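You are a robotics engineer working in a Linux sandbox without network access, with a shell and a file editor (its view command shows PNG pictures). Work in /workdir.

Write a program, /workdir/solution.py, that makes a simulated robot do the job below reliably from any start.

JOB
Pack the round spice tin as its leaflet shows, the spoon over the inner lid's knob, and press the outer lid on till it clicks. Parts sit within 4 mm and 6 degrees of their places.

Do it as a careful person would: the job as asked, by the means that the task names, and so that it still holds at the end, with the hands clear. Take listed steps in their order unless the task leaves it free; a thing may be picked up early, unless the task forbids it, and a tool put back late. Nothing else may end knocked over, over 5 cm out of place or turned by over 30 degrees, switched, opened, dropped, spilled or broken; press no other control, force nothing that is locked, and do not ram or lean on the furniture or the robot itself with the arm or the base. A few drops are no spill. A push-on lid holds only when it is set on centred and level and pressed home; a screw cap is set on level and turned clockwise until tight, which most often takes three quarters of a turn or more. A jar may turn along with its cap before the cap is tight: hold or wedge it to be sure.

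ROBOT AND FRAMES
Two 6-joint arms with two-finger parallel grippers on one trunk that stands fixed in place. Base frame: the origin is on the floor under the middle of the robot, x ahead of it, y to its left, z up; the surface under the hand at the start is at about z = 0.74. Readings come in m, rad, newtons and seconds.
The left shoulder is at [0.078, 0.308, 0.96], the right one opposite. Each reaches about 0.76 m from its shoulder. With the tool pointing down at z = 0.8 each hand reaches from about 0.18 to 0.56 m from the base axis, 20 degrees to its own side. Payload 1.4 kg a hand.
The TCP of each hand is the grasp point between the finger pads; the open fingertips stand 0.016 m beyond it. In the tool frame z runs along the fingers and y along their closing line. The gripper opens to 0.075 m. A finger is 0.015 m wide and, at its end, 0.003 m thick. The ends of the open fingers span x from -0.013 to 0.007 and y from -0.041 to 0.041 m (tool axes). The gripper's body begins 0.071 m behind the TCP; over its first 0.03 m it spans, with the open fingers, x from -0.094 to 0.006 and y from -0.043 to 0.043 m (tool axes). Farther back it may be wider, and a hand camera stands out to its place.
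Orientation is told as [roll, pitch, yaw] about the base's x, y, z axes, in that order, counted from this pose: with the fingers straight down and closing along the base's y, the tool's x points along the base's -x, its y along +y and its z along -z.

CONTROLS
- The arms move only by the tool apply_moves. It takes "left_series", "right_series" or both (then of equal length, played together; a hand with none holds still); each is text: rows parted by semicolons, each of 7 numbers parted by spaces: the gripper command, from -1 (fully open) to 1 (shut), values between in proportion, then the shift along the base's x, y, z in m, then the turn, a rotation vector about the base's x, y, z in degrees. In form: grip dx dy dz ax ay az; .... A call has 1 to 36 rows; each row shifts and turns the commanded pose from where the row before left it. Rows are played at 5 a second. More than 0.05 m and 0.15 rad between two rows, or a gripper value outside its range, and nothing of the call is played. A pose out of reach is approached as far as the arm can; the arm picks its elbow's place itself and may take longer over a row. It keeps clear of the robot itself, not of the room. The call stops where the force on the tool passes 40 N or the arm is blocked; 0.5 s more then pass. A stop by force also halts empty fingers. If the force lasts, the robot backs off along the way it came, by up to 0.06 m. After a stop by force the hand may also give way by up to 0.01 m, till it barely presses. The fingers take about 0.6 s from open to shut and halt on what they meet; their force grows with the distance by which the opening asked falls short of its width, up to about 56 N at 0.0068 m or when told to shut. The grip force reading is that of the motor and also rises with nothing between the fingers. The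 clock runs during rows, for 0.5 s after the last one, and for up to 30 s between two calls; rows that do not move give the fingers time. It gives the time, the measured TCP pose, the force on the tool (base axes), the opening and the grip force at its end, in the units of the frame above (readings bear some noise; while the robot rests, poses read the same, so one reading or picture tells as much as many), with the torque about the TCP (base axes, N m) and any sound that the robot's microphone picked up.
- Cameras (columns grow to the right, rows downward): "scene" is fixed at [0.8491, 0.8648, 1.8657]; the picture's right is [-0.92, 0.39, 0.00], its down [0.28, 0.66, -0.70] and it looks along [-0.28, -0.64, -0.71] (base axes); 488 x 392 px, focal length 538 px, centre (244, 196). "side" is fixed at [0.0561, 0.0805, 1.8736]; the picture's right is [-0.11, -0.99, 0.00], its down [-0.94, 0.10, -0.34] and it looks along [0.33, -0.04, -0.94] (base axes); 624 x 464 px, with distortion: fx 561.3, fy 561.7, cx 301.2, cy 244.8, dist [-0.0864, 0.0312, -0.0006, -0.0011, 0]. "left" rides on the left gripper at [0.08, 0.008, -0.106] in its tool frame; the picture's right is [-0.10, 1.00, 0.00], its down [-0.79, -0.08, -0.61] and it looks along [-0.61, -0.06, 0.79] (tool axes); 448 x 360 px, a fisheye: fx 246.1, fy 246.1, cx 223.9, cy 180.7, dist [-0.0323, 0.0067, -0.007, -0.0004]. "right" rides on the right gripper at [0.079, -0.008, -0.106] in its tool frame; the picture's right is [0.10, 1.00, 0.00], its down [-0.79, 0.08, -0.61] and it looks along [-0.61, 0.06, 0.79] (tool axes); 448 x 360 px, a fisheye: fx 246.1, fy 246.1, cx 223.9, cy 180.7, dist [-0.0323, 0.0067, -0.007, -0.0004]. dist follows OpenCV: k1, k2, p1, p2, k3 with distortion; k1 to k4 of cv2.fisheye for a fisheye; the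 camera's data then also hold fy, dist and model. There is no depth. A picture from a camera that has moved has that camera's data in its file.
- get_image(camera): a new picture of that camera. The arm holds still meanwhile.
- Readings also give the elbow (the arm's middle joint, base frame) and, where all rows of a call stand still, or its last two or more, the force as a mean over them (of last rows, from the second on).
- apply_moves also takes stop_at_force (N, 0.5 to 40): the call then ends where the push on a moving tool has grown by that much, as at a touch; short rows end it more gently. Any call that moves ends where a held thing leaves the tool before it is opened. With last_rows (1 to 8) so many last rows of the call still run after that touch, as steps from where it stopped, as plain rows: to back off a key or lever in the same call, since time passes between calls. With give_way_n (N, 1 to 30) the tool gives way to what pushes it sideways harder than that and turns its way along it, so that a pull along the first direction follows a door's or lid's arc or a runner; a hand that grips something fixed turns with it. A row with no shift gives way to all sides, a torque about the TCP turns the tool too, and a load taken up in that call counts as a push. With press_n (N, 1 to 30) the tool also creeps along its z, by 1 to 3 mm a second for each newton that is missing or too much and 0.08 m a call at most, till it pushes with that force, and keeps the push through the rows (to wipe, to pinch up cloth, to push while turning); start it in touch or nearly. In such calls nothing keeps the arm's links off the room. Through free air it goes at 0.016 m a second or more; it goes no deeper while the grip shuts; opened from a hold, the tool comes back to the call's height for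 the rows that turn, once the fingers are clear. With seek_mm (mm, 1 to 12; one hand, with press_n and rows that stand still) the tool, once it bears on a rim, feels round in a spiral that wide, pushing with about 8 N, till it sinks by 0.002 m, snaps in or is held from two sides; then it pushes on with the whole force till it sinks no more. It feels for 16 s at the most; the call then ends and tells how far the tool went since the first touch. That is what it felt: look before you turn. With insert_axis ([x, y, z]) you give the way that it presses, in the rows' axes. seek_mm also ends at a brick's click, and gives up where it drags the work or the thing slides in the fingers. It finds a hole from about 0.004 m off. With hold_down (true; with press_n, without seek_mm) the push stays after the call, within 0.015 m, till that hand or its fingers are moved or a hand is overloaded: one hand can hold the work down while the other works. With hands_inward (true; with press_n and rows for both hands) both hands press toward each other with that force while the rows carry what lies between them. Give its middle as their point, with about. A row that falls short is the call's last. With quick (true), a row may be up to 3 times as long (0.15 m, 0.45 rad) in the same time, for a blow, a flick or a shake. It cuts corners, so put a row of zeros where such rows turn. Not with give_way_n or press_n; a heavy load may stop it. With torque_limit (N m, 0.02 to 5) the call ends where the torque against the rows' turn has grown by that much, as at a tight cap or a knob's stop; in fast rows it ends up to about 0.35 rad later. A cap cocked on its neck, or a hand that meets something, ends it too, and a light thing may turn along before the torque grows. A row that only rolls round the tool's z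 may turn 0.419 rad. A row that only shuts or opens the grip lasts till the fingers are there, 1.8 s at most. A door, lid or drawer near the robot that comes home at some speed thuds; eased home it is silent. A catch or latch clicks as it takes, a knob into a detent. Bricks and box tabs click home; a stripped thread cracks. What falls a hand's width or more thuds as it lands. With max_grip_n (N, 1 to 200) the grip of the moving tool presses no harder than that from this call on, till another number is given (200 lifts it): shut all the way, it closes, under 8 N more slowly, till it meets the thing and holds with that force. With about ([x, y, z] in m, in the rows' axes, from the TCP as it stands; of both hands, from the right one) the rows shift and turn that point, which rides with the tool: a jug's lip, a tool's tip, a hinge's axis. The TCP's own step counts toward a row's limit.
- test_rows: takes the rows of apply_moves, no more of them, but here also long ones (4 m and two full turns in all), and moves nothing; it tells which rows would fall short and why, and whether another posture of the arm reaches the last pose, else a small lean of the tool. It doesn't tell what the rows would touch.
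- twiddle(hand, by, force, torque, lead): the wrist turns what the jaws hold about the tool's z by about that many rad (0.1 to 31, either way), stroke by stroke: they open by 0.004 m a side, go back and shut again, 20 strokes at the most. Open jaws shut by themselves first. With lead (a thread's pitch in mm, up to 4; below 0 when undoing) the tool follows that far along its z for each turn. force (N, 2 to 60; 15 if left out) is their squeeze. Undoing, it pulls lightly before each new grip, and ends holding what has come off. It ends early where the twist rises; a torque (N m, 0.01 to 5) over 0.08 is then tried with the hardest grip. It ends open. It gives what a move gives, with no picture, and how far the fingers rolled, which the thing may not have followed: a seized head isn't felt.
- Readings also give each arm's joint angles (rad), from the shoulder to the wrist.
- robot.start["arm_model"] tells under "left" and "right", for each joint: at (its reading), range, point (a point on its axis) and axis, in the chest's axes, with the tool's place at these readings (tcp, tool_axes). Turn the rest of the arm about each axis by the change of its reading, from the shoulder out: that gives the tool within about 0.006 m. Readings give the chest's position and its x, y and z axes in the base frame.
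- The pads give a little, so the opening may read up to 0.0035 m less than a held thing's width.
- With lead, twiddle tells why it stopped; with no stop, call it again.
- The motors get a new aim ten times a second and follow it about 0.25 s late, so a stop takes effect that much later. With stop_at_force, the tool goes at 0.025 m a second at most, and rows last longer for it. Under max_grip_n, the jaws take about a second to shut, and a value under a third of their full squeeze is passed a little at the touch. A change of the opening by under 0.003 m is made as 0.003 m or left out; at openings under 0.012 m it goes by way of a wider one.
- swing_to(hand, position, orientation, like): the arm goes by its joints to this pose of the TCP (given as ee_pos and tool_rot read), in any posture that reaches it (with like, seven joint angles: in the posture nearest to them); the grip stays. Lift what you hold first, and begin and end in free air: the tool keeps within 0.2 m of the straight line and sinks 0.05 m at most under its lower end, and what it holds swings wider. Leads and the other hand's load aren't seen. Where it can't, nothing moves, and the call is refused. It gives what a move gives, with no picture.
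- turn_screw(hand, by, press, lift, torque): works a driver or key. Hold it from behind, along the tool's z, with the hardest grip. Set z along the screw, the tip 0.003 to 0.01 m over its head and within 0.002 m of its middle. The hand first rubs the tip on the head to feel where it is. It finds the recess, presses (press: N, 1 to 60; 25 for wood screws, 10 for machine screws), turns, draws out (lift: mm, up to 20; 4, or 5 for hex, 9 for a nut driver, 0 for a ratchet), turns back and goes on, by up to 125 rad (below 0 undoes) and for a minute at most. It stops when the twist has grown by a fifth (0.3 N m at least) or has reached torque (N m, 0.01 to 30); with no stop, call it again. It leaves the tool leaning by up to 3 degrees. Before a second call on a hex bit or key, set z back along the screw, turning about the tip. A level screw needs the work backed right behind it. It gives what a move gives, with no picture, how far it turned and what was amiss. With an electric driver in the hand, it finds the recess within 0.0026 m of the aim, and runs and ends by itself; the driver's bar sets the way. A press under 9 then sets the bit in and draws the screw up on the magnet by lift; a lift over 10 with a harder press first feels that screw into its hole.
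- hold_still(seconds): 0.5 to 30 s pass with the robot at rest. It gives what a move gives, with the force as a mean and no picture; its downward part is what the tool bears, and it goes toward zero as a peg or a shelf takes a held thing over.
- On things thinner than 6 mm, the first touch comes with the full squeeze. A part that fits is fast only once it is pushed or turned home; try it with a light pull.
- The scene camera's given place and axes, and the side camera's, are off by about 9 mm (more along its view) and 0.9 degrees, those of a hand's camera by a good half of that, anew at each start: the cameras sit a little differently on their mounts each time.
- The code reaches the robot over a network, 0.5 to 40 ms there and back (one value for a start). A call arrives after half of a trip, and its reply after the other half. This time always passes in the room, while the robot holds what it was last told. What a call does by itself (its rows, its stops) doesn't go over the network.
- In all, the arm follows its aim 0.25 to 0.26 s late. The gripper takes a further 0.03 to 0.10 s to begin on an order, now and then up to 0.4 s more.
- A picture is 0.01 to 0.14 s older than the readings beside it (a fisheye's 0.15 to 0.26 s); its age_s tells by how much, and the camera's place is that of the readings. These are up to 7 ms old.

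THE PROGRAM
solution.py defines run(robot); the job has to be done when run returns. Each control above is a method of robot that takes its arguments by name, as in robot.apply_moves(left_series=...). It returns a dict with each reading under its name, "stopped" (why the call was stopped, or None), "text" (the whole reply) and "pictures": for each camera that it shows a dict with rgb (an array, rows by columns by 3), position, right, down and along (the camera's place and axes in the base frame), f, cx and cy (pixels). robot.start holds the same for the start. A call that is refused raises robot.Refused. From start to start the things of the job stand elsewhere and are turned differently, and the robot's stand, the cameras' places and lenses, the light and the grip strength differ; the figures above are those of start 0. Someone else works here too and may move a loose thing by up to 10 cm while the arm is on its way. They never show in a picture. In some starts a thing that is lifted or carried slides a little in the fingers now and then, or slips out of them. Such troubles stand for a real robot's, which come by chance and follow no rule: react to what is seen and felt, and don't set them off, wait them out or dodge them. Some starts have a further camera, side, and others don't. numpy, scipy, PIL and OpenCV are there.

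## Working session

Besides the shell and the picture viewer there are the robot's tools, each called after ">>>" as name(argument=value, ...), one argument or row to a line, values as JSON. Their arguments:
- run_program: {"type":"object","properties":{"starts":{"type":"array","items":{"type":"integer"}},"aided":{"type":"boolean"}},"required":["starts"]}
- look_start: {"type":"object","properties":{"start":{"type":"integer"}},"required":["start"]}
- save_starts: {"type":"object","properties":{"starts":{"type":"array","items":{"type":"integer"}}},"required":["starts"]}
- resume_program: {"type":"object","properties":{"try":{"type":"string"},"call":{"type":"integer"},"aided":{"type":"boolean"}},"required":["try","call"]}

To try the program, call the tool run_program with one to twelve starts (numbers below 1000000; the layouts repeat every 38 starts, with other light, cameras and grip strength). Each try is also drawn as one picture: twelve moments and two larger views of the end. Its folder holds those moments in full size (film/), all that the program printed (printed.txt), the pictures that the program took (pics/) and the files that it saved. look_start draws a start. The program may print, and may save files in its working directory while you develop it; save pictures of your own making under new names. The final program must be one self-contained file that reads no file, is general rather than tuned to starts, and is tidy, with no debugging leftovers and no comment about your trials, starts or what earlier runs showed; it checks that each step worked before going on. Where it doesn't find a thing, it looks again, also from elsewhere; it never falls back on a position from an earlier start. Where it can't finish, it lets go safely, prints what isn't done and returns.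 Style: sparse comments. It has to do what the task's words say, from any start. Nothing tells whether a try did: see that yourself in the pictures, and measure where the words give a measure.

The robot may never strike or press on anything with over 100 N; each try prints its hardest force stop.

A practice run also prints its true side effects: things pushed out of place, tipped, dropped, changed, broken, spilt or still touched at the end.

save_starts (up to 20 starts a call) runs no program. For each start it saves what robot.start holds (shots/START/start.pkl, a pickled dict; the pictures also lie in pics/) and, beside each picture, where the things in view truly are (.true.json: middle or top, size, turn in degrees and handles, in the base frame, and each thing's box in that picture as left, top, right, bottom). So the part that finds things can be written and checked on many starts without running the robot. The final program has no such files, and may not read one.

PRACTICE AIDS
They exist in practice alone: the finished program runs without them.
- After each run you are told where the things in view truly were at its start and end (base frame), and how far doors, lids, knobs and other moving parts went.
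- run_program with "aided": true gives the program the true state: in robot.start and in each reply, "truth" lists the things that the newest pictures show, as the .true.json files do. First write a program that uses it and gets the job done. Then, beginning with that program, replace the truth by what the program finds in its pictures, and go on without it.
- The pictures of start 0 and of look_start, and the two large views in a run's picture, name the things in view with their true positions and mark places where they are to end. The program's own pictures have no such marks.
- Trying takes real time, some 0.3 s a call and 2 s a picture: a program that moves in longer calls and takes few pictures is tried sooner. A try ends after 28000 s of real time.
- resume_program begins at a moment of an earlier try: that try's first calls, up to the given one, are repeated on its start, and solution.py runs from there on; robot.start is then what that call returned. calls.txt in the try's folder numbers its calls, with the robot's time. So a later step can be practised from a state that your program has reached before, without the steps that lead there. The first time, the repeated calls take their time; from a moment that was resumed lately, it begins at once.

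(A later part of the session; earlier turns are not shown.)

>>> run_program(
  starts=[13,37,46,47,53,64,59,60,61,63,69,70],
  aided=true,
)

```text
start 13: the program ran to its end; ended at 806 s after 439 calls; force stops 0; side effects: none; picture: runs/021_start13/film.png
truly, at the start (base frame, m): round spice tin middle [0.417, -0.085, 0.768], turned -174.0 degrees; salt cup middle [0.428, 0.172, 0.761], turned 151.0 degrees; turmeric cup middle [0.304, 0.276, 0.761], turned 129.0 degrees; chilli cup middle [0.541, 0.24, 0.761], turned 97.0 degrees; fenugreek cup middle [0.535, 0.145, 0.761], turned -106.0 degrees; cumin cup middle [0.59, -0.006, 0.761], turned -13.0 degrees; coriander cup middle [0.735, 0.232, 0.761], turned -134.0 degrees; pepper cup middle [0.415, 0.274, 0.761], turned -48.0 degrees; flat inner lid middle [0.342, -0.345, 0.751], turned -91.0 degrees; brass spice spoon middle [0.308, 0.167, 0.747], turned -53.0 degrees; deep outer lid middle [0.589, -0.317, 0.765], turned -174.0 degrees; upright skewer middle [0.575, 0.565, 0.82], turned -90.0 degrees; three-armed handle middle [0.637, 0.44, 0.756], turned -90.0 degrees; upright skewer middle [0.645, 0.565, 0.82], turned -90.0 degrees; skewer peg board middle [0.645, 0.565, 0.751], turned -90.0 degrees
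truly, at the end (base frame, m): round spice tin middle [0.418, -0.086, 0.768], turned -175.0 degrees; salt cup middle [0.419, -0.085, 0.765], turned 99.0 degrees; turmeric cup middle [0.362, -0.075, 0.765], turned -12.0 degrees; chilli cup middle [0.381, -0.13, 0.765], turned 9.0 degrees; fenugreek cup middle [0.439, -0.14, 0.765], turned -88.0 degrees; cumin cup middle [0.476, -0.094, 0.765], turned -106.0 degrees; coriander cup middle [0.455, -0.04, 0.765], turned 166.0 degrees; pepper cup middle [0.397, -0.031, 0.765], turned -48.0 degrees; flat inner lid middle [0.418, -0.084, 0.797], turned -50.0 degrees; brass spice spoon middle [0.435, -0.062, 0.796], turned 51.0 degrees; deep outer lid middle [0.418, -0.086, 0.81], turned -141.0 degrees; upright skewer middle [0.575, 0.565, 0.82], turned -90.0 degrees; three-armed handle middle [0.637, 0.44, 0.756], turned -90.0 degrees; upright skewer middle [0.645, 0.565, 0.82], turned -90.0 degrees
ERR inn 2.0 out 0.0 spo 2.1 sal 1.4 fen 0.5 chi 0.9 tur 2.1 pep 0.9 cor 1.1 cum 1.5 spoonyaw 0.3 z 46 49 45
tin moved 1 nudges 1 calls 440 pics 137 t 806 cpu 57 MB 275

start 37: the program ran to its end; ended at 711 s after 400 calls; force stops 0; side effects: none; picture: runs/021_start37/film.png
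truly, at the start (base frame, m): round spice tin middle [0.497, -0.158, 0.768], turned -92.0 degrees; salt cup middle [0.561, 0.017, 0.761], turned -66.0 degrees; turmeric cup middle [0.436, 0.054, 0.761], turned 137.0 degrees; chilli cup middle [0.56, 0.105, 0.761], turned -76.0 degrees; fenugreek cup middle [0.38, 0.167, 0.761], turned 39.0 degrees; cumin cup middle [0.727, 0.168, 0.761], turned 105.0 degrees; coriander cup middle [0.666, -0.042, 0.761], turned 29.0 degrees; pepper cup middle [0.35, -0.135, 0.761], turned -160.0 degrees; flat inner lid middle [0.378, -0.394, 0.751], turned -66.0 degrees; brass spice spoon middle [0.316, 0.036, 0.747], turned 93.0 degrees; deep outer lid middle [0.616, -0.377, 0.765], turned -86.0 degrees; upright skewer middle [0.625, 0.465, 0.82], turned -90.0 degrees
truly, at the end (base frame, m): round spice tin middle [0.498, -0.158, 0.768], turned -92.0 degrees; salt cup middle [0.499, -0.157, 0.765], turned -71.0 degrees; turmeric cup middle [0.444, -0.137, 0.765], turned 57.0 degrees; chilli cup middle [0.451, -0.194, 0.765], turned -174.0 degrees; fenugreek cup middle [0.505, -0.216, 0.765], turned 58.0 degrees; cumin cup middle [0.553, -0.181, 0.765], turned -3.0 degrees; coriander cup middle [0.545, -0.122, 0.765], turned -1.0 degrees; pepper cup middle [0.489, -0.101, 0.765], turned -83.0 degrees; flat inner lid middle [0.497, -0.159, 0.797], turned -41.0 degrees; brass spice spoon middle [0.52, -0.142, 0.796], turned 38.0 degrees; deep outer lid middle [0.498, -0.158, 0.81], turned -60.0 degrees; upright skewer middle [0.625, 0.465, 0.82], turned -90.0 degrees
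ERR inn 1.4 out 0.0 spo 1.6 sal 1.4 fen 1.0 chi 1.3 tur 1.0 pep 1.2 cor 1.3 cum 1.7 spoonyaw 0.2 z 46 49 45
tin moved 1 nudges 0 calls 401 pics 124 t 710 cpu 53 MB 295

start 46: the program ran to its end; ended at 747 s after 400 calls; force stops 0; side effects: none; picture: runs/021_start46/film.png
truly, at the start (base frame, m): round spice tin middle [0.449, -0.077, 0.768], turned 4.0 degrees; salt cup middle [0.441, 0.103, 0.761], turned 147.0 degrees; turmeric cup middle [0.324, 0.068, 0.761], turned -172.0 degrees; chilli cup middle [0.541, 0.27, 0.761], turned -143.0 degrees; fenugreek cup middle [0.696, 0.266, 0.761], turned -3.0 degrees; cumin cup middle [0.446, 0.234, 0.761], turned 165.0 degrees; coriander cup middle [0.618, 0.147, 0.761], turned 2.0 degrees; pepper cup middle [0.604, -0.015, 0.761], turned -153.0 degrees; flat inner lid middle [0.395, -0.384, 0.751], turned 105.0 degrees; brass spice spoon middle [0.333, 0.151, 0.747], turned 169.0 degrees; deep outer lid middle [0.646, -0.356, 0.765], turned 177.0 degrees; upright skewer middle [0.625, 0.565, 0.82], turned -90.0 degrees
truly, at the end (base frame, m): round spice tin middle [0.45, -0.078, 0.768], turned 4.0 degrees; salt cup middle [0.45, -0.077, 0.765], turned 131.0 degrees; turmeric cup middle [0.392, -0.069, 0.765], turned 109.0 degrees; chilli cup middle [0.413, -0.122, 0.765], turned 92.0 degrees; fenugreek cup middle [0.469, -0.132, 0.765], turned -106.0 degrees; cumin cup middle [0.508, -0.087, 0.765], turned 76.0 degrees; coriander cup middle [0.486, -0.031, 0.765], turned -25.0 degrees; pepper cup middle [0.429, -0.023, 0.765], turned -110.0 degrees; flat inner lid middle [0.449, -0.079, 0.797], turned 139.0 degrees; brass spice spoon middle [0.468, -0.056, 0.796], turned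 51.0 degrees; deep outer lid middle [0.45, -0.078, 0.81], turned -147.0 degrees; upright skewer middle [0.625, 0.565, 0.82], turned -90.0 degrees
ERR inn 1.4 out 0.0 spo 0.2 sal 1.0 fen 1.7 chi 1.1 tur 0.8 pep 0.9 cor 2.1 cum 0.8 spoonyaw 0.1 z 46 49 45
tin moved 1 nudges 1 calls 401 pics 125 t 747 cpu 54 MB 295

start 47: the program ran to its end; ended at 707 s after 393 calls; force stops 0; side effects: none; picture: runs/021_start47/film.png
truly, at the start (base frame, m): round spice tin middle [0.475, -0.075, 0.768], turned -90.0 degrees; salt cup middle [0.334, 0.194, 0.761], turned 1.0 degrees; turmeric cup middle [0.305, -0.01, 0.761], turned -177.0 degrees; chilli cup middle [0.616, 0.077, 0.761], turned -71.0 degrees; fenugreek cup middle [0.51, 0.168, 0.761], turned -10.0 degrees; cumin cup middle [0.374, 0.099, 0.761], turned -109.0 degrees; coriander cup middle [0.7, 0.273, 0.761], turned 83.0 degrees; pepper cup middle [0.602, 0.301, 0.761], turned -8.0 degrees; flat inner lid middle [0.381, -0.31, 0.751], turned -93.0 degrees; brass spice spoon middle [0.345, -0.142, 0.747], turned 109.0 degrees; deep outer lid middle [0.615, -0.354, 0.765], turned -96.0 degrees; upright skewer middle [0.575, 0.565, 0.82], turned -90.0 degrees; three-armed handle middle [0.637, 0.44, 0.756], turned -90.0 degrees
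truly, at the end (base frame, m): round spice tin middle [0.475, -0.075, 0.768], turned -90.0 degrees; salt cup middle [0.476, -0.074, 0.765], turned -31.0 degrees; turmeric cup middle [0.418, -0.065, 0.765], turned 106.0 degrees; chilli cup middle [0.438, -0.118, 0.765], turned -124.0 degrees; fenugreek cup middle [0.496, -0.129, 0.765], turned 13.0 degrees; cumin cup middle [0.534, -0.085, 0.765], turned -165.0 degrees; coriander cup middle [0.513, -0.029, 0.765], turned 60.0 degrees; pepper cup middle [0.456, -0.02, 0.765], turned -35.0 degrees; flat inner lid middle [0.476, -0.075, 0.797], turned -63.0 degrees; brass spice spoon middle [0.494, -0.053, 0.796], turned 50.0 degrees; deep outer lid middle [0.475, -0.075, 0.81], turned -62.0 degrees; upright skewer middle [0.575, 0.565, 0.82], turned -90.0 degrees; three-armed handle middle [0.637, 0.44, 0.756], turned -90.0 degrees; upright skewer middle [0.645, 0.565, 0.82], turned -90.0 degrees; skewer peg board middle [0.645, 0.565, 0.751], turned -90.0 degrees
ERR inn 1.0 out 0.0 spo 0.7 sal 1.4 fen 1.2 chi 1.5 tur 0.1 pep 1.1 cor 1.7 cum 1.9 spoonyaw -0.1 z 46 49 45
tin moved 0 nudges 2 calls 394 pics 119 t 707 cpu 52 MB 297

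start 53: the program ran to its end; ended at 754 s after 423 calls; force stops 0; side effects: none; picture: runs/021_start53/film.png
truly, at the start (base frame, m): round spice tin middle [0.498, -0.064, 0.768], turned -110.0 degrees; salt cup middle [0.323, -0.004, 0.761], turned -135.0 degrees; turmeric cup middle [0.378, 0.129, 0.761], turned 175.0 degrees; chilli cup middle [0.733, 0.267, 0.761], turned -70.0 degrees; fenugreek cup middle [0.401, 0.283, 0.761], turned 159.0 degrees; cumin cup middle [0.298, 0.16, 0.761], turned 168.0 degrees; coriander cup middle [0.539, 0.187, 0.761], turned -107.0 degrees; pepper cup middle [0.458, 0.179, 0.761], turned -98.0 degrees; flat inner lid middle [0.353, -0.335, 0.751], turned 119.0 degrees; brass spice spoon middle [0.301, -0.123, 0.747], turned 109.0 degrees; deep outer lid middle [0.591, -0.379, 0.765], turned -88.0 degrees; upright skewer middle [0.575, 0.565, 0.82], turned -90.0 degrees; three-armed handle middle [0.637, 0.44, 0.756], turned -90.0 degrees; upright skewer middle [0.645, 0.565, 0.82], turned -90.0 degrees; skewer peg board middle [0.645, 0.565, 0.751], turned -90.0 degrees
truly, at the end (base frame, m): round spice tin middle [0.5, -0.064, 0.768], turned -111.0 degrees; salt cup middle [0.501, -0.064, 0.765], turned -160.0 degrees; turmeric cup middle [0.443, -0.053, 0.765], turned 114.0 degrees; chilli cup middle [0.463, -0.107, 0.765], turned -105.0 degrees; fenugreek cup middle [0.519, -0.12, 0.765], turned 163.0 degrees; cumin cup middle [0.557, -0.074, 0.765], turned 130.0 degrees; coriander cup middle [0.539, -0.019, 0.765], turned -175.0 degrees; pepper cup middle [0.482, -0.011, 0.765], turned -93.0 degrees; flat inner lid middle [0.5, -0.065, 0.797], turned 154.0 degrees; brass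 spice spoon middle [0.519, -0.043, 0.796], turned 49.0 degrees; deep outer lid middle [0.5, -0.064, 0.81], turned -51.0 degrees; upright skewer middle [0.575, 0.565, 0.82], turned -90.0 degrees; three-armed handle middle [0.637, 0.44, 0.756], turned -90.0 degrees; upright skewer middle [0.645, 0.565, 0.82], turned -90.0 degrees
salt: it slipped from the fingers
turmeric: it is no longer where it was
ERR inn 1.0 out 0.0 spo 0.6 sal 1.0 fen 1.2 chi 1.3 tur 0.1 pep 2.1 cor 1.6 cum 0.9 spoonyaw -0.2 z 46 49 45
tin moved 2 nudges 2 calls 424 pics 126 t 754 cpu 51 MB 290

start 64: the program ran to its end; ended at 772 s after 438 calls; force stops 0; side effects: none; picture: runs/021_start64/film.png
truly, at the start (base frame, m): round spice tin middle [0.488, -0.138, 0.768], turned -3.0 degrees; salt cup middle [0.361, 0.095, 0.761], turned -87.0 degrees; turmeric cup middle [0.293, 0.22, 0.761], turned 179.0 degrees; chilli cup middle [0.513, 0.014, 0.761], turned -103.0 degrees; fenugreek cup middle [0.61, 0.014, 0.761], turned 77.0 degrees; cumin cup middle [0.484, 0.176, 0.761], turned -36.0 degrees; coriander cup middle [0.726, 0.154, 0.761], turned -22.0 degrees; pepper cup middle [0.595, 0.203, 0.761], turned -9.0 degrees; flat inner lid middle [0.34, -0.352, 0.751], turned -79.0 degrees; brass spice spoon middle [0.297, -0.072, 0.747], turned 82.0 degrees; deep outer lid middle [0.558, -0.346, 0.765], turned -89.0 degrees; upright skewer middle [0.575, 0.515, 0.82], turned -90.0 degrees; three-armed handle middle [0.637, 0.39, 0.756], turned -90.0 degrees; upright skewer middle [0.645, 0.515, 0.82], turned -90.0 degrees; skewer peg board middle [0.645, 0.515, 0.751], turned -90.0 degrees
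truly, at the end (base frame, m): round spice tin middle [0.487, -0.138, 0.768], turned -3.0 degrees; salt cup middle [0.486, -0.137, 0.765], turned -121.0 degrees; turmeric cup middle [0.433, -0.119, 0.765], turned 61.0 degrees; chilli cup middle [0.445, -0.175, 0.765], turned -120.0 degrees; fenugreek cup middle [0.499, -0.195, 0.765], turned 113.0 degrees; cumin cup middle [0.543, -0.158, 0.765], turned -134.0 degrees; coriander cup middle [0.532, -0.099, 0.765], turned -84.0 degrees; pepper cup middle [0.477, -0.081, 0.765], turned 0.0 degrees; flat inner lid middle [0.487, -0.137, 0.797], turned -56.0 degrees; brass spice spoon middle [0.509, -0.118, 0.796], turned 41.0 degrees; deep outer lid middle [0.487, -0.138, 0.81], turned -64.0 degrees; upright skewer middle [0.575, 0.515, 0.82], turned -90.0 degrees; three-armed handle middle [0.637, 0.39, 0.756], turned -90.0 degrees; upright skewer middle [0.645, 0.515, 0.82], turned -90.0 degrees; skewer peg board middle [0.645, 0.515, 0.751], turned -90.0 degrees
ERR inn 1.0 out 0.0 spo 1.4 sal 1.4 fen 1.1 chi 2.1 tur 0.8 pep 0.9 cor 1.5 cum 1.6 spoonyaw 0.2 z 46 49 45
tin moved 1 nudges 2 calls 439 pics 127 t 772 cpu 51 MB 266

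start 59: the program ran to its end; ended at 790 s after 452 calls; force stops 0; side effects: none; picture: runs/021_start59/film.png
truly, at the start (base frame, m): round spice tin middle [0.525, -0.125, 0.768], turned -90.0 degrees; salt cup middle [0.681, 0.104, 0.761], turned 117.0 degrees; turmeric cup middle [0.342, -0.038, 0.761], turned -2.0 degrees; chilli cup middle [0.411, 0.219, 0.761], turned -114.0 degrees; fenugreek cup middle [0.583, 0.114, 0.761], turned 102.0 degrees; cumin cup middle [0.547, 0.022, 0.761], turned 83.0 degrees; coriander cup middle [0.322, 0.147, 0.761], turned -98.0 degrees; pepper cup middle [0.496, 0.184, 0.761], turned -79.0 degrees; flat inner lid middle [0.415, -0.337, 0.751], turned -105.0 degrees; brass spice spoon middle [0.358, -0.155, 0.747], turned -80.0 degrees; deep outer lid middle [0.702, -0.384, 0.765], turned 86.0 degrees; upright skewer middle [0.625, 0.515, 0.82], turned -90.0 degrees; three-armed handle middle [0.687, 0.39, 0.756], turned -90.0 degrees
truly, at the end (base frame, m): round spice tin middle [0.527, -0.125, 0.768], turned -90.0 degrees; salt cup middle [0.527, -0.125, 0.765], turned 40.0 degrees; turmeric cup middle [0.472, -0.104, 0.765], turned -101.0 degrees; chilli cup middle [0.482, -0.162, 0.765], turned -156.0 degrees; fenugreek cup middle [0.538, -0.182, 0.765], turned 138.0 degrees; cumin cup middle [0.583, -0.144, 0.765], turned 56.0 degrees; coriander cup middle [0.572, -0.088, 0.765], turned -137.0 degrees; pepper cup middle [0.516, -0.066, 0.765], turned -68.0 degrees; flat inner lid middle [0.526, -0.125, 0.797], turned -78.0 degrees; brass spice spoon middle [0.549, -0.106, 0.796], turned 41.0 degrees; deep outer lid middle [0.527, -0.125, 0.81], turned 115.0 degrees; upright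 skewer middle [0.625, 0.515, 0.82], turned -90.0 degrees
fenugreek: it slipped from the fingers
ERR inn 1.0 out 0.0 spo 0.6 sal 0.0 fen 0.8 chi 0.7 tur 1.4 pep 2.1 cor 0.7 cum 1.6 spoonyaw 0.9 z 46 49 45
tin moved 2 nudges 2 calls 453 pics 134 t 790 cpu 57 MB 272

start 60: the program ran to its end; ended at 694 s after 371 calls; force stops 0; side effects: none; picture: runs/021_start60/film.png
truly, at the start (base frame, m): round spice tin middle [0.475, -0.075, 0.768], turned -90.0 degrees; salt cup middle [0.408, 0.163, 0.761], turned 69.0 degrees; turmeric cup middle [0.296, 0.129, 0.761], turned -141.0 degrees; chilli cup middle [0.393, 0.071, 0.761], turned 77.0 degrees; fenugreek cup middle [0.625, -0.146, 0.761], turned 5.0 degrees; cumin cup middle [0.476, 0.262, 0.761], turned 30.0 degrees; coriander cup middle [0.597, 0.169, 0.761], turned -10.0 degrees; pepper cup middle [0.31, 0.224, 0.761], turned 36.0 degrees; flat inner lid middle [0.329, -0.327, 0.751], turned -93.0 degrees; brass spice spoon middle [0.283, -0.153, 0.747], turned -121.0 degrees; deep outer lid middle [0.544, -0.3, 0.765], turned -89.0 degrees
truly, at the end (base frame, m): round spice tin middle [0.475, -0.075, 0.768], turned -90.0 degrees; salt cup middle [0.476, -0.075, 0.765], turned 35.0 degrees; turmeric cup middle [0.419, -0.065, 0.765], turned 132.0 degrees; chilli cup middle [0.438, -0.119, 0.765], turned 113.0 degrees; fenugreek cup middle [0.493, -0.132, 0.765], turned -72.0 degrees; coriander cup middle [0.515, -0.032, 0.765], turned -35.0 degrees; pepper cup middle [0.458, -0.02, 0.765], turned 59.0 degrees; flat inner lid middle [0.474, -0.075, 0.797], turned -58.0 degrees; brass spice spoon middle [0.494, -0.053, 0.796], turned 49.0 degrees; deep outer lid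 middle [0.475, -0.075, 0.81], turned -61.0 degrees; upright skewer middle [0.575, 0.565, 0.82], turned -90.0 degrees; three-armed handle middle [0.637, 0.44, 0.756], turned -90.0 degrees; upright skewer middle [0.645, 0.565, 0.82], turned -90.0 degrees; skewer peg board middle [0.645, 0.565, 0.751], turned -90.0 degrees
chilli: it slipped from the fingers
spoon: it slipped from the fingers
ERR inn 1.0 out 0.0 spo 0.6 sal 1.0 fen 2.1 chi 1.4 tur 1.7 pep 1.5 cor 1.7 cum 1.8 spoonyaw 0.4 z 46 49 45
tin moved 0 nudges 2 calls 372 pics 115 t 694 cpu 49 MB 269

start 61: the program ran to its end; ended at 718 s after 410 calls; force stops 0; side effects: none; picture: runs/021_start61/film.png
truly, at the start (base frame, m): round spice tin middle [0.514, -0.077, 0.768], turned -10.0 degrees; salt cup middle [0.421, 0.195, 0.761], turned -77.0 degrees; turmeric cup middle [0.299, 0.042, 0.761], turned -105.0 degrees; chilli cup middle [0.602, 0.178, 0.761], turned -20.0 degrees; fenugreek cup middle [0.581, 0.083, 0.761], turned 87.0 degrees; cumin cup middle [0.311, 0.172, 0.761], turned 163.0 degrees; coriander cup middle [0.479, 0.095, 0.761], turned -129.0 degrees; pepper cup middle [0.314, 0.274, 0.761], turned -74.0 degrees; flat inner lid middle [0.335, -0.311, 0.751], turned -81.0 degrees; brass spice spoon middle [0.281, -0.063, 0.747], turned -23.0 degrees; deep outer lid middle [0.557, -0.322, 0.765], turned -94.0 degrees; upright skewer middle [0.575, 0.565, 0.82], turned -90.0 degrees; three-armed handle middle [0.637, 0.44, 0.756], turned -90.0 degrees; upright skewer middle [0.645, 0.565, 0.82], turned -90.0 degrees
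truly, at the end (base frame, m): round spice tin middle [0.516, -0.077, 0.768], turned -11.0 degrees; salt cup middle [0.515, -0.078, 0.765], turned -110.0 degrees; turmeric cup middle [0.459, -0.061, 0.765], turned 160.0 degrees; chilli cup middle [0.474, -0.118, 0.765], turned -48.0 degrees; fenugreek cup middle [0.53, -0.134, 0.765], turned 116.0 degrees; cumin cup middle [0.572, -0.091, 0.765], turned 123.0 degrees; coriander cup middle [0.556, -0.035, 0.765], turned -142.0 degrees; pepper cup middle [0.497, -0.021, 0.765], turned -84.0 degrees; flat inner lid middle [0.517, -0.078, 0.797], turned -54.0 degrees; brass spice spoon middle [0.537, -0.058, 0.796], turned 45.0 degrees; deep outer lid middle [0.516, -0.077, 0.81], turned -65.0 degrees; upright skewer middle [0.575, 0.565, 0.82], turned -90.0 degrees; three-armed handle middle [0.637, 0.44, 0.756], turned -90.0 degrees; upright skewer middle [0.645, 0.565, 0.82], turned -90.0 degrees
ERR inn 1.4 out 0.0 spo 1.4 sal 1.4 fen 1.9 chi 1.5 tur 1.8 pep 3.4 cor 0.8 cum 0.5 spoonyaw -0.6 z 46 49 45
tin moved 2 nudges 2 calls 411 pics 124 t 718 cpu 51 MB 275

start 63: the program ran to its end; ended at 726 s after 401 calls; force stops 0; side effects: none; picture: runs/021_start63/film.png
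truly, at the start (base frame, m): round spice tin middle [0.497, -0.09, 0.768], turned -104.0 degrees; salt cup middle [0.48, 0.162, 0.761], turned -75.0 degrees; turmeric cup middle [0.258, -0.128, 0.761], turned 165.0 degrees; chilli cup middle [0.524, 0.252, 0.761], turned 18.0 degrees; fenugreek cup middle [0.625, 0.279, 0.761], turned 145.0 degrees; cumin cup middle [0.365, 0.209, 0.761], turned -112.0 degrees; coriander cup middle [0.615, 0.116, 0.761], turned -118.0 degrees; pepper cup middle [0.392, 0.091, 0.761], turned 18.0 degrees; flat inner lid middle [0.374, -0.313, 0.751], turned -88.0 degrees; brass spice spoon middle [0.345, -0.113, 0.747], turned -107.0 degrees; deep outer lid middle [0.629, -0.334, 0.765], turned 4.0 degrees; upright skewer middle [0.575, 0.565, 0.82], turned -90.0 degrees; three-armed handle middle [0.637, 0.44, 0.756], turned -90.0 degrees; upright skewer middle [0.645, 0.565, 0.82], turned -90.0 degrees; skewer peg board middle [0.645, 0.565, 0.751], turned -90.0 degrees
truly, at the end (base frame, m): round spice tin middle [0.499, -0.09, 0.768], turned -104.0 degrees; salt cup middle [0.498, -0.089, 0.765], turned -146.0 degrees; turmeric cup middle [0.443, -0.074, 0.765], turned 84.0 degrees; chilli cup middle [0.458, -0.131, 0.765], turned -78.0 degrees; fenugreek cup middle [0.514, -0.146, 0.765], turned 111.0 degrees; cumin cup middle [0.554, -0.105, 0.765], turned -140.0 degrees; coriander cup middle [0.539, -0.048, 0.765], turned 179.0 degrees; pepper cup middle [0.482, -0.033, 0.765], turned 60.0 degrees; flat inner lid middle [0.497, -0.09, 0.797], turned -60.0 degrees; brass spice spoon middle [0.517, -0.07, 0.796], turned 44.0 degrees; deep outer lid middle [0.499, -0.09, 0.81], turned 33.0 degrees; upright skewer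 middle [0.575, 0.565, 0.82], turned -90.0 degrees; three-armed handle middle [0.637, 0.44, 0.756], turned -90.0 degrees; upright skewer middle [0.645, 0.565, 0.82], turned -90.0 degrees
ERR inn 2.0 out 0.0 spo 2.5 sal 1.4 fen 0.3 chi 0.3 tur 1.3 pep 2.0 cor 1.1 cum 1.1 spoonyaw -1.3 z 46 49 45
tin moved 2 nudges 1 calls 402 pics 123 t 726 cpu 52 MB 269

start 69: the program ran to its end; ended at 642 s after 363 calls; force stops 0; side effects: none; picture: runs/021_start69/film.png
truly, at the start (base frame, m): round spice tin middle [0.492, -0.093, 0.768], turned -87.0 degrees; salt cup middle [0.511, 0.052, 0.761], turned -85.0 degrees; turmeric cup middle [0.353, 0.14, 0.761], turned 114.0 degrees; chilli cup middle [0.546, 0.235, 0.761], turned -2.0 degrees; fenugreek cup middle [0.343, 0.026, 0.761], turned -8.0 degrees; cumin cup middle [0.257, 0.193, 0.761], turned -79.0 degrees; coriander cup middle [0.448, 0.271, 0.761], turned 29.0 degrees; pepper cup middle [0.314, 0.29, 0.761], turned 40.0 degrees; flat inner lid middle [0.427, -0.337, 0.751], turned -134.0 degrees; brass spice spoon middle [0.343, -0.152, 0.747], turned 132.0 degrees; deep outer lid middle [0.674, -0.349, 0.765], turned -82.0 degrees
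truly, at the end (base frame, m): round spice tin middle [0.492, -0.093, 0.768], turned -87.0 degrees; salt cup middle [0.493, -0.093, 0.765], turned -117.0 degrees; turmeric cup middle [0.435, -0.077, 0.765], turned 29.0 degrees; chilli cup middle [0.452, -0.134, 0.765], turned -96.0 degrees; fenugreek cup middle [0.508, -0.148, 0.765], turned 42.0 degrees; cumin cup middle [0.55, -0.107, 0.765], turned -166.0 degrees; coriander cup middle [0.533, -0.053, 0.765], turned -35.0 degrees; pepper cup middle [0.477, -0.037, 0.765], turned 39.0 degrees; flat inner lid middle [0.49, -0.094, 0.797], turned -103.0 degrees; brass spice spoon middle [0.511, -0.074, 0.796], turned 45.0 degrees; deep outer lid middle [0.492, -0.093, 0.81], turned -52.0 degrees; upright skewer middle [0.575, 0.565, 0.82], turned -90.0 degrees; three-armed handle middle [0.637, 0.44, 0.756], turned -90.0 degrees; upright skewer middle [0.645, 0.565, 0.82], turned -90.0 degrees
ERR inn 2.2 out 0.0 spo 1.6 sal 1.0 fen 1.1 chi 0.8 tur 1.6 pep 0.3 cor 1.3 cum 2.0 spoonyaw -0.3 z 46 49 45
tin moved 0 nudges 1 calls 364 pics 115 t 642 cpu 43 MB 276

start 70: the program ran to its end; ended at 591 s after 336 calls; force stops 0; side effects: none; picture: runs/021_start70/film.png
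truly, at the start (base frame, m): round spice tin middle [0.481, -0.209, 0.768], turned 91.0 degrees; salt cup middle [0.313, -0.141, 0.761], turned 80.0 degrees; turmeric cup middle [0.402, -0.031, 0.761], turned -18.0 degrees; chilli cup middle [0.574, 0.201, 0.761], turned -174.0 degrees; fenugreek cup middle [0.295, 0.012, 0.761], turned 171.0 degrees; cumin cup middle [0.496, 0.038, 0.761], turned 116.0 degrees; coriander cup middle [0.398, 0.154, 0.761], turned -34.0 degrees; pepper cup middle [0.282, 0.137, 0.761], turned 73.0 degrees; flat inner lid middle [0.285, -0.432, 0.751], turned -94.0 degrees; brass spice spoon middle [0.289, -0.242, 0.747], turned 15.0 degrees; deep outer lid middle [0.566, -0.459, 0.765], turned -78.0 degrees; upright skewer middle [0.525, 0.465, 0.82], turned -90.0 degrees; three-armed handle middle [0.587, 0.34, 0.756], turned -90.0 degrees; upright skewer middle [0.595, 0.465, 0.82], turned -90.0 degrees; skewer peg board middle [0.595, 0.465, 0.751], turned -90.0 degrees; upright skewer middle [0.665, 0.465, 0.82], turned -90.0 degrees
truly, at the end (base frame, m): round spice tin middle [0.482, -0.209, 0.768], turned 91.0 degrees; salt cup middle [0.482, -0.209, 0.765], turned 71.0 degrees; turmeric cup middle [0.43, -0.182, 0.765], turned -107.0 degrees; chilli cup middle [0.433, -0.24, 0.765], turned 90.0 degrees; fenugreek cup middle [0.484, -0.267, 0.765], turned -168.0 degrees; cumin cup middle [0.534, -0.237, 0.765], turned 32.0 degrees; coriander cup middle [0.531, -0.179, 0.765], turned -71.0 degrees; pepper cup middle [0.481, -0.151, 0.765], turned 79.0 degrees; flat inner lid middle [0.482, -0.209, 0.797], turned -32.0 degrees; brass spice spoon middle [0.508, -0.194, 0.796], turned 31.0 degrees; deep outer lid middle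 [0.482, -0.209, 0.81], turned -59.0 degrees; upright skewer middle [0.525, 0.465, 0.82], turned -90.0 degrees; upright skewer middle [0.595, 0.465, 0.82], turned -90.0 degrees; three-armed handle middle [0.587, 0.34, 0.756], turned -90.0 degrees; skewer peg board middle [0.595, 0.465, 0.751], turned -90.0 degrees; upright skewer middle [0.665, 0.465, 0.82], turned -90.0 degrees
ERR inn 0.0 out 0.0 spo 1.6 sal 0.0 fen 0.1 chi 0.5 tur 0.9 pep 0.9 cor 0.7 cum 1.1 spoonyaw -0.8 z 46 49 45
tin moved 1 nudges 1 calls 337 pics 102 t 591 cpu 41 MB 277
```

```bash
cd /workdir; cat tools/tr.sh; grep -n "NUDGE\|PLAN\|>>" runs/021_start61/trace.txt; grep -v "  mv" runs/021_start61/trace.txt | grep -n "peppe" | cut -c1-170
```

```text
#!/bin/bash
# tr.sh RUN from to [nomv]
awk -v a=$2 -v b=$3 '$1+0>=a && $1+0<=b && $1 ~ /^[0-9]+$/' /workdir/runs/$1/trace.txt | { if [ -n "$4" ]; then grep -v '   mv '; else cat; fi; } | cut -c1-175
22: 21 PLAN salt left cost 4.3 pitch 8 turned -26 yaw -48 x 0.000 spot [0.38859832 0.043      0.74      ]
38: 39 PLAN salt right cost 0.9 pitch 15 turned 36 yaw 26 x 0.000 spot None
64: 67 PLAN fenugreek left cost 9.9 pitch 30 turned -13 yaw -28 x 0.000 spot [0.38859832 0.043      0.74      ]
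80: 85 PLAN fenugreek right cost 5.2 pitch 15 turned 46 yaw 90 x 0.000 spot None
115:122 NUDGE salt [ -2.1  -1.1  -0.4]
126:135 PLAN chilli left cost 6.6 pitch 25 turned -13 yaw -28 x 0.000 spot [0.38859832 0.043      0.74      ]
143:154 PLAN chilli right cost 2.5 pitch 15 turned 46 yaw 34 x 0.000 spot None
169:182 PLAN turmeric right cost 3.3 pitch 15 turned 65 yaw -29 x 0.000 spot None
192:207 PLAN pepper left cost 9.1 pitch 8 turned -6 yaw -45 x 0.000 spot [0.32859832 0.028      0.74      ]
208:225 PLAN pepper right cost 5.6 pitch 25 turned 51 yaw 82 x 0.000 spot None
233:252 PLAN coriander right cost 5.2 pitch 30 turned 43 yaw 28 x 0.000 spot None
258:279 PLAN cumin right cost 11.7 pitch 25 turned 62 yaw 22 x 0.000 spot None
286:309 NUDGE coriander [  4.8  -6.1  -0.3]
297:322 PLAN inner lid right cost 2.3 pitch 20 turned -2 yaw 26 x 0.000 spot None
319:346 PLAN spoon right cost 13.3 pitch 0 turned 0 yaw 52 x 0.024 spot [0.30866917 0.0183285  0.74      ]
334:363 PLAN spoon right cost 8.5 pitch 20 turned 0 yaw 46 x 0.024 spot None
355:386 PLAN outer lid right cost 1.4 pitch 20 turned -2 yaw 26 x 0.000 spot None
378:410 >> ERR inn 1.4 out 0.0 spo 1.4 sal 1.4 fen 1.9 chi 1.5 tur 1.8 pep 3.4 cor 0.8 cum 0.5 spoonyaw -0.6 z 46 49 45
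379:410 >> tin moved 2 nudges 2 calls 411 pics 124 t 718 cpu 51 MB 275
73:207 PLAN pepper left cost 9.1 pitch 8 turned -6 yaw -45 x 0.000 spot [0.32859832 0.028      0.74      ]
74:211 l check<take<fetch       peppe est[-199.5 351.1   0.5] m0.96/0.67 err[  0.5   0.1   0.5] t0 F[ -0.3  -0.1   0.9] w72.5 0.2s 
75:213 l check<take<fetch       peppe est[-199.5 351.1   0.5] m1.00/0.74 err[  0.5   0.1   0.5] t0 F[  0.2   0.3   0.8] w72.5 0.2s 
76:217 l take<fetch             peppe est[-196.3 350.3  74.8] m1.00/0.81 tilt1.4 err[  0.7  -0.7   0.8] t1 F[  0.4  -0.3  -1.3] w54.5 0.3s 
77:219 l set_down<fetch         peppe est[-187.9 105.3  51.9] m1.00/0.94 tilt0.4 err[  1.1   0.3  -0.1] t1 F[ -1.1  -0.3   0.2] w54.5 0.3s 
78:221 l land<set_down          peppe est[-186.0 105.5   3.3] m0.94/-1.00 tilt0.4 err[  1.0   0.5   0.3] t1 F[  0.4   0.2  -0.4] w54.5 0.1s 
79:225 l release<set_down<fetch peppe est[-185.2 104.9   0.5] m1.00/0.85 err[  0.8   0.9   0.5] t0 F[  0.5   0.4  -0.5] w72.5 0.3s 
80:225 PLAN pepper right cost 5.6 pitch 25 turned 51 yaw 82 x 0.000 spot None
81:229 r check<take<fetch       peppe est[-185.1 104.7   0.4] m1.00/0.89 err[  0.9   0.7   0.4] t0 F[ -0.5  -1.3   0.5] w74.9 0.2s 
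82:231 r check<take<fetch       peppe est[-185.2 104.8   0.5] m0.85/0.85 err[  0.8   0.8   0.5] t0 F[  0.5   0.9   0.5] w74.9 0.1s 
83:235 r take<fetch             peppe est[-185.4 103.4  73.8] m1.00/0.86 tilt0.2 err[ -0.4   0.4   0.8] t0 F[  0.0  -0.5  -1.4] w53.3 0.2s 
84:237 r                        peppe est[-16.7  54.9  65.4] m1.00/0.92 tilt0.3 err[  0.3  -0.1   1.4] t0 F[ -0.8  -1.2  -0.2] w53.3 0.1s 
85:239 r align<pass_edge        peppe est[-15.7  52.1  58.8] m1.00/0.94 tilt0.4 err[  0.3  -0.9   1.8] t1 F[ -0.4   0.6  -0.6] w53.3 0.1s 
86:245 r align<pass_edge        peppe est[-14.2  56.5  49.8] m1.00/0.91 tilt0.2 err[ -0.2  -0.5   1.8] t0 F[  0.5  -1.0  -0.8] w53.3 0.2s 
87:248 r land                   peppe est[-15.0  56.7   8.7] m1.00/0.82 tilt0.1 err[  0.0  -0.3   0.7] t0 F[  0.5  -0.5   0.9] w53.3 0.2s 
88:252 r release                peppe est[-15.5  56.9   4.5] m1.00/0.90 err[  0.5  -0.1   0.5] t0 F[  0.5  -0.6  -0.6] w59.3 0.1s 
```

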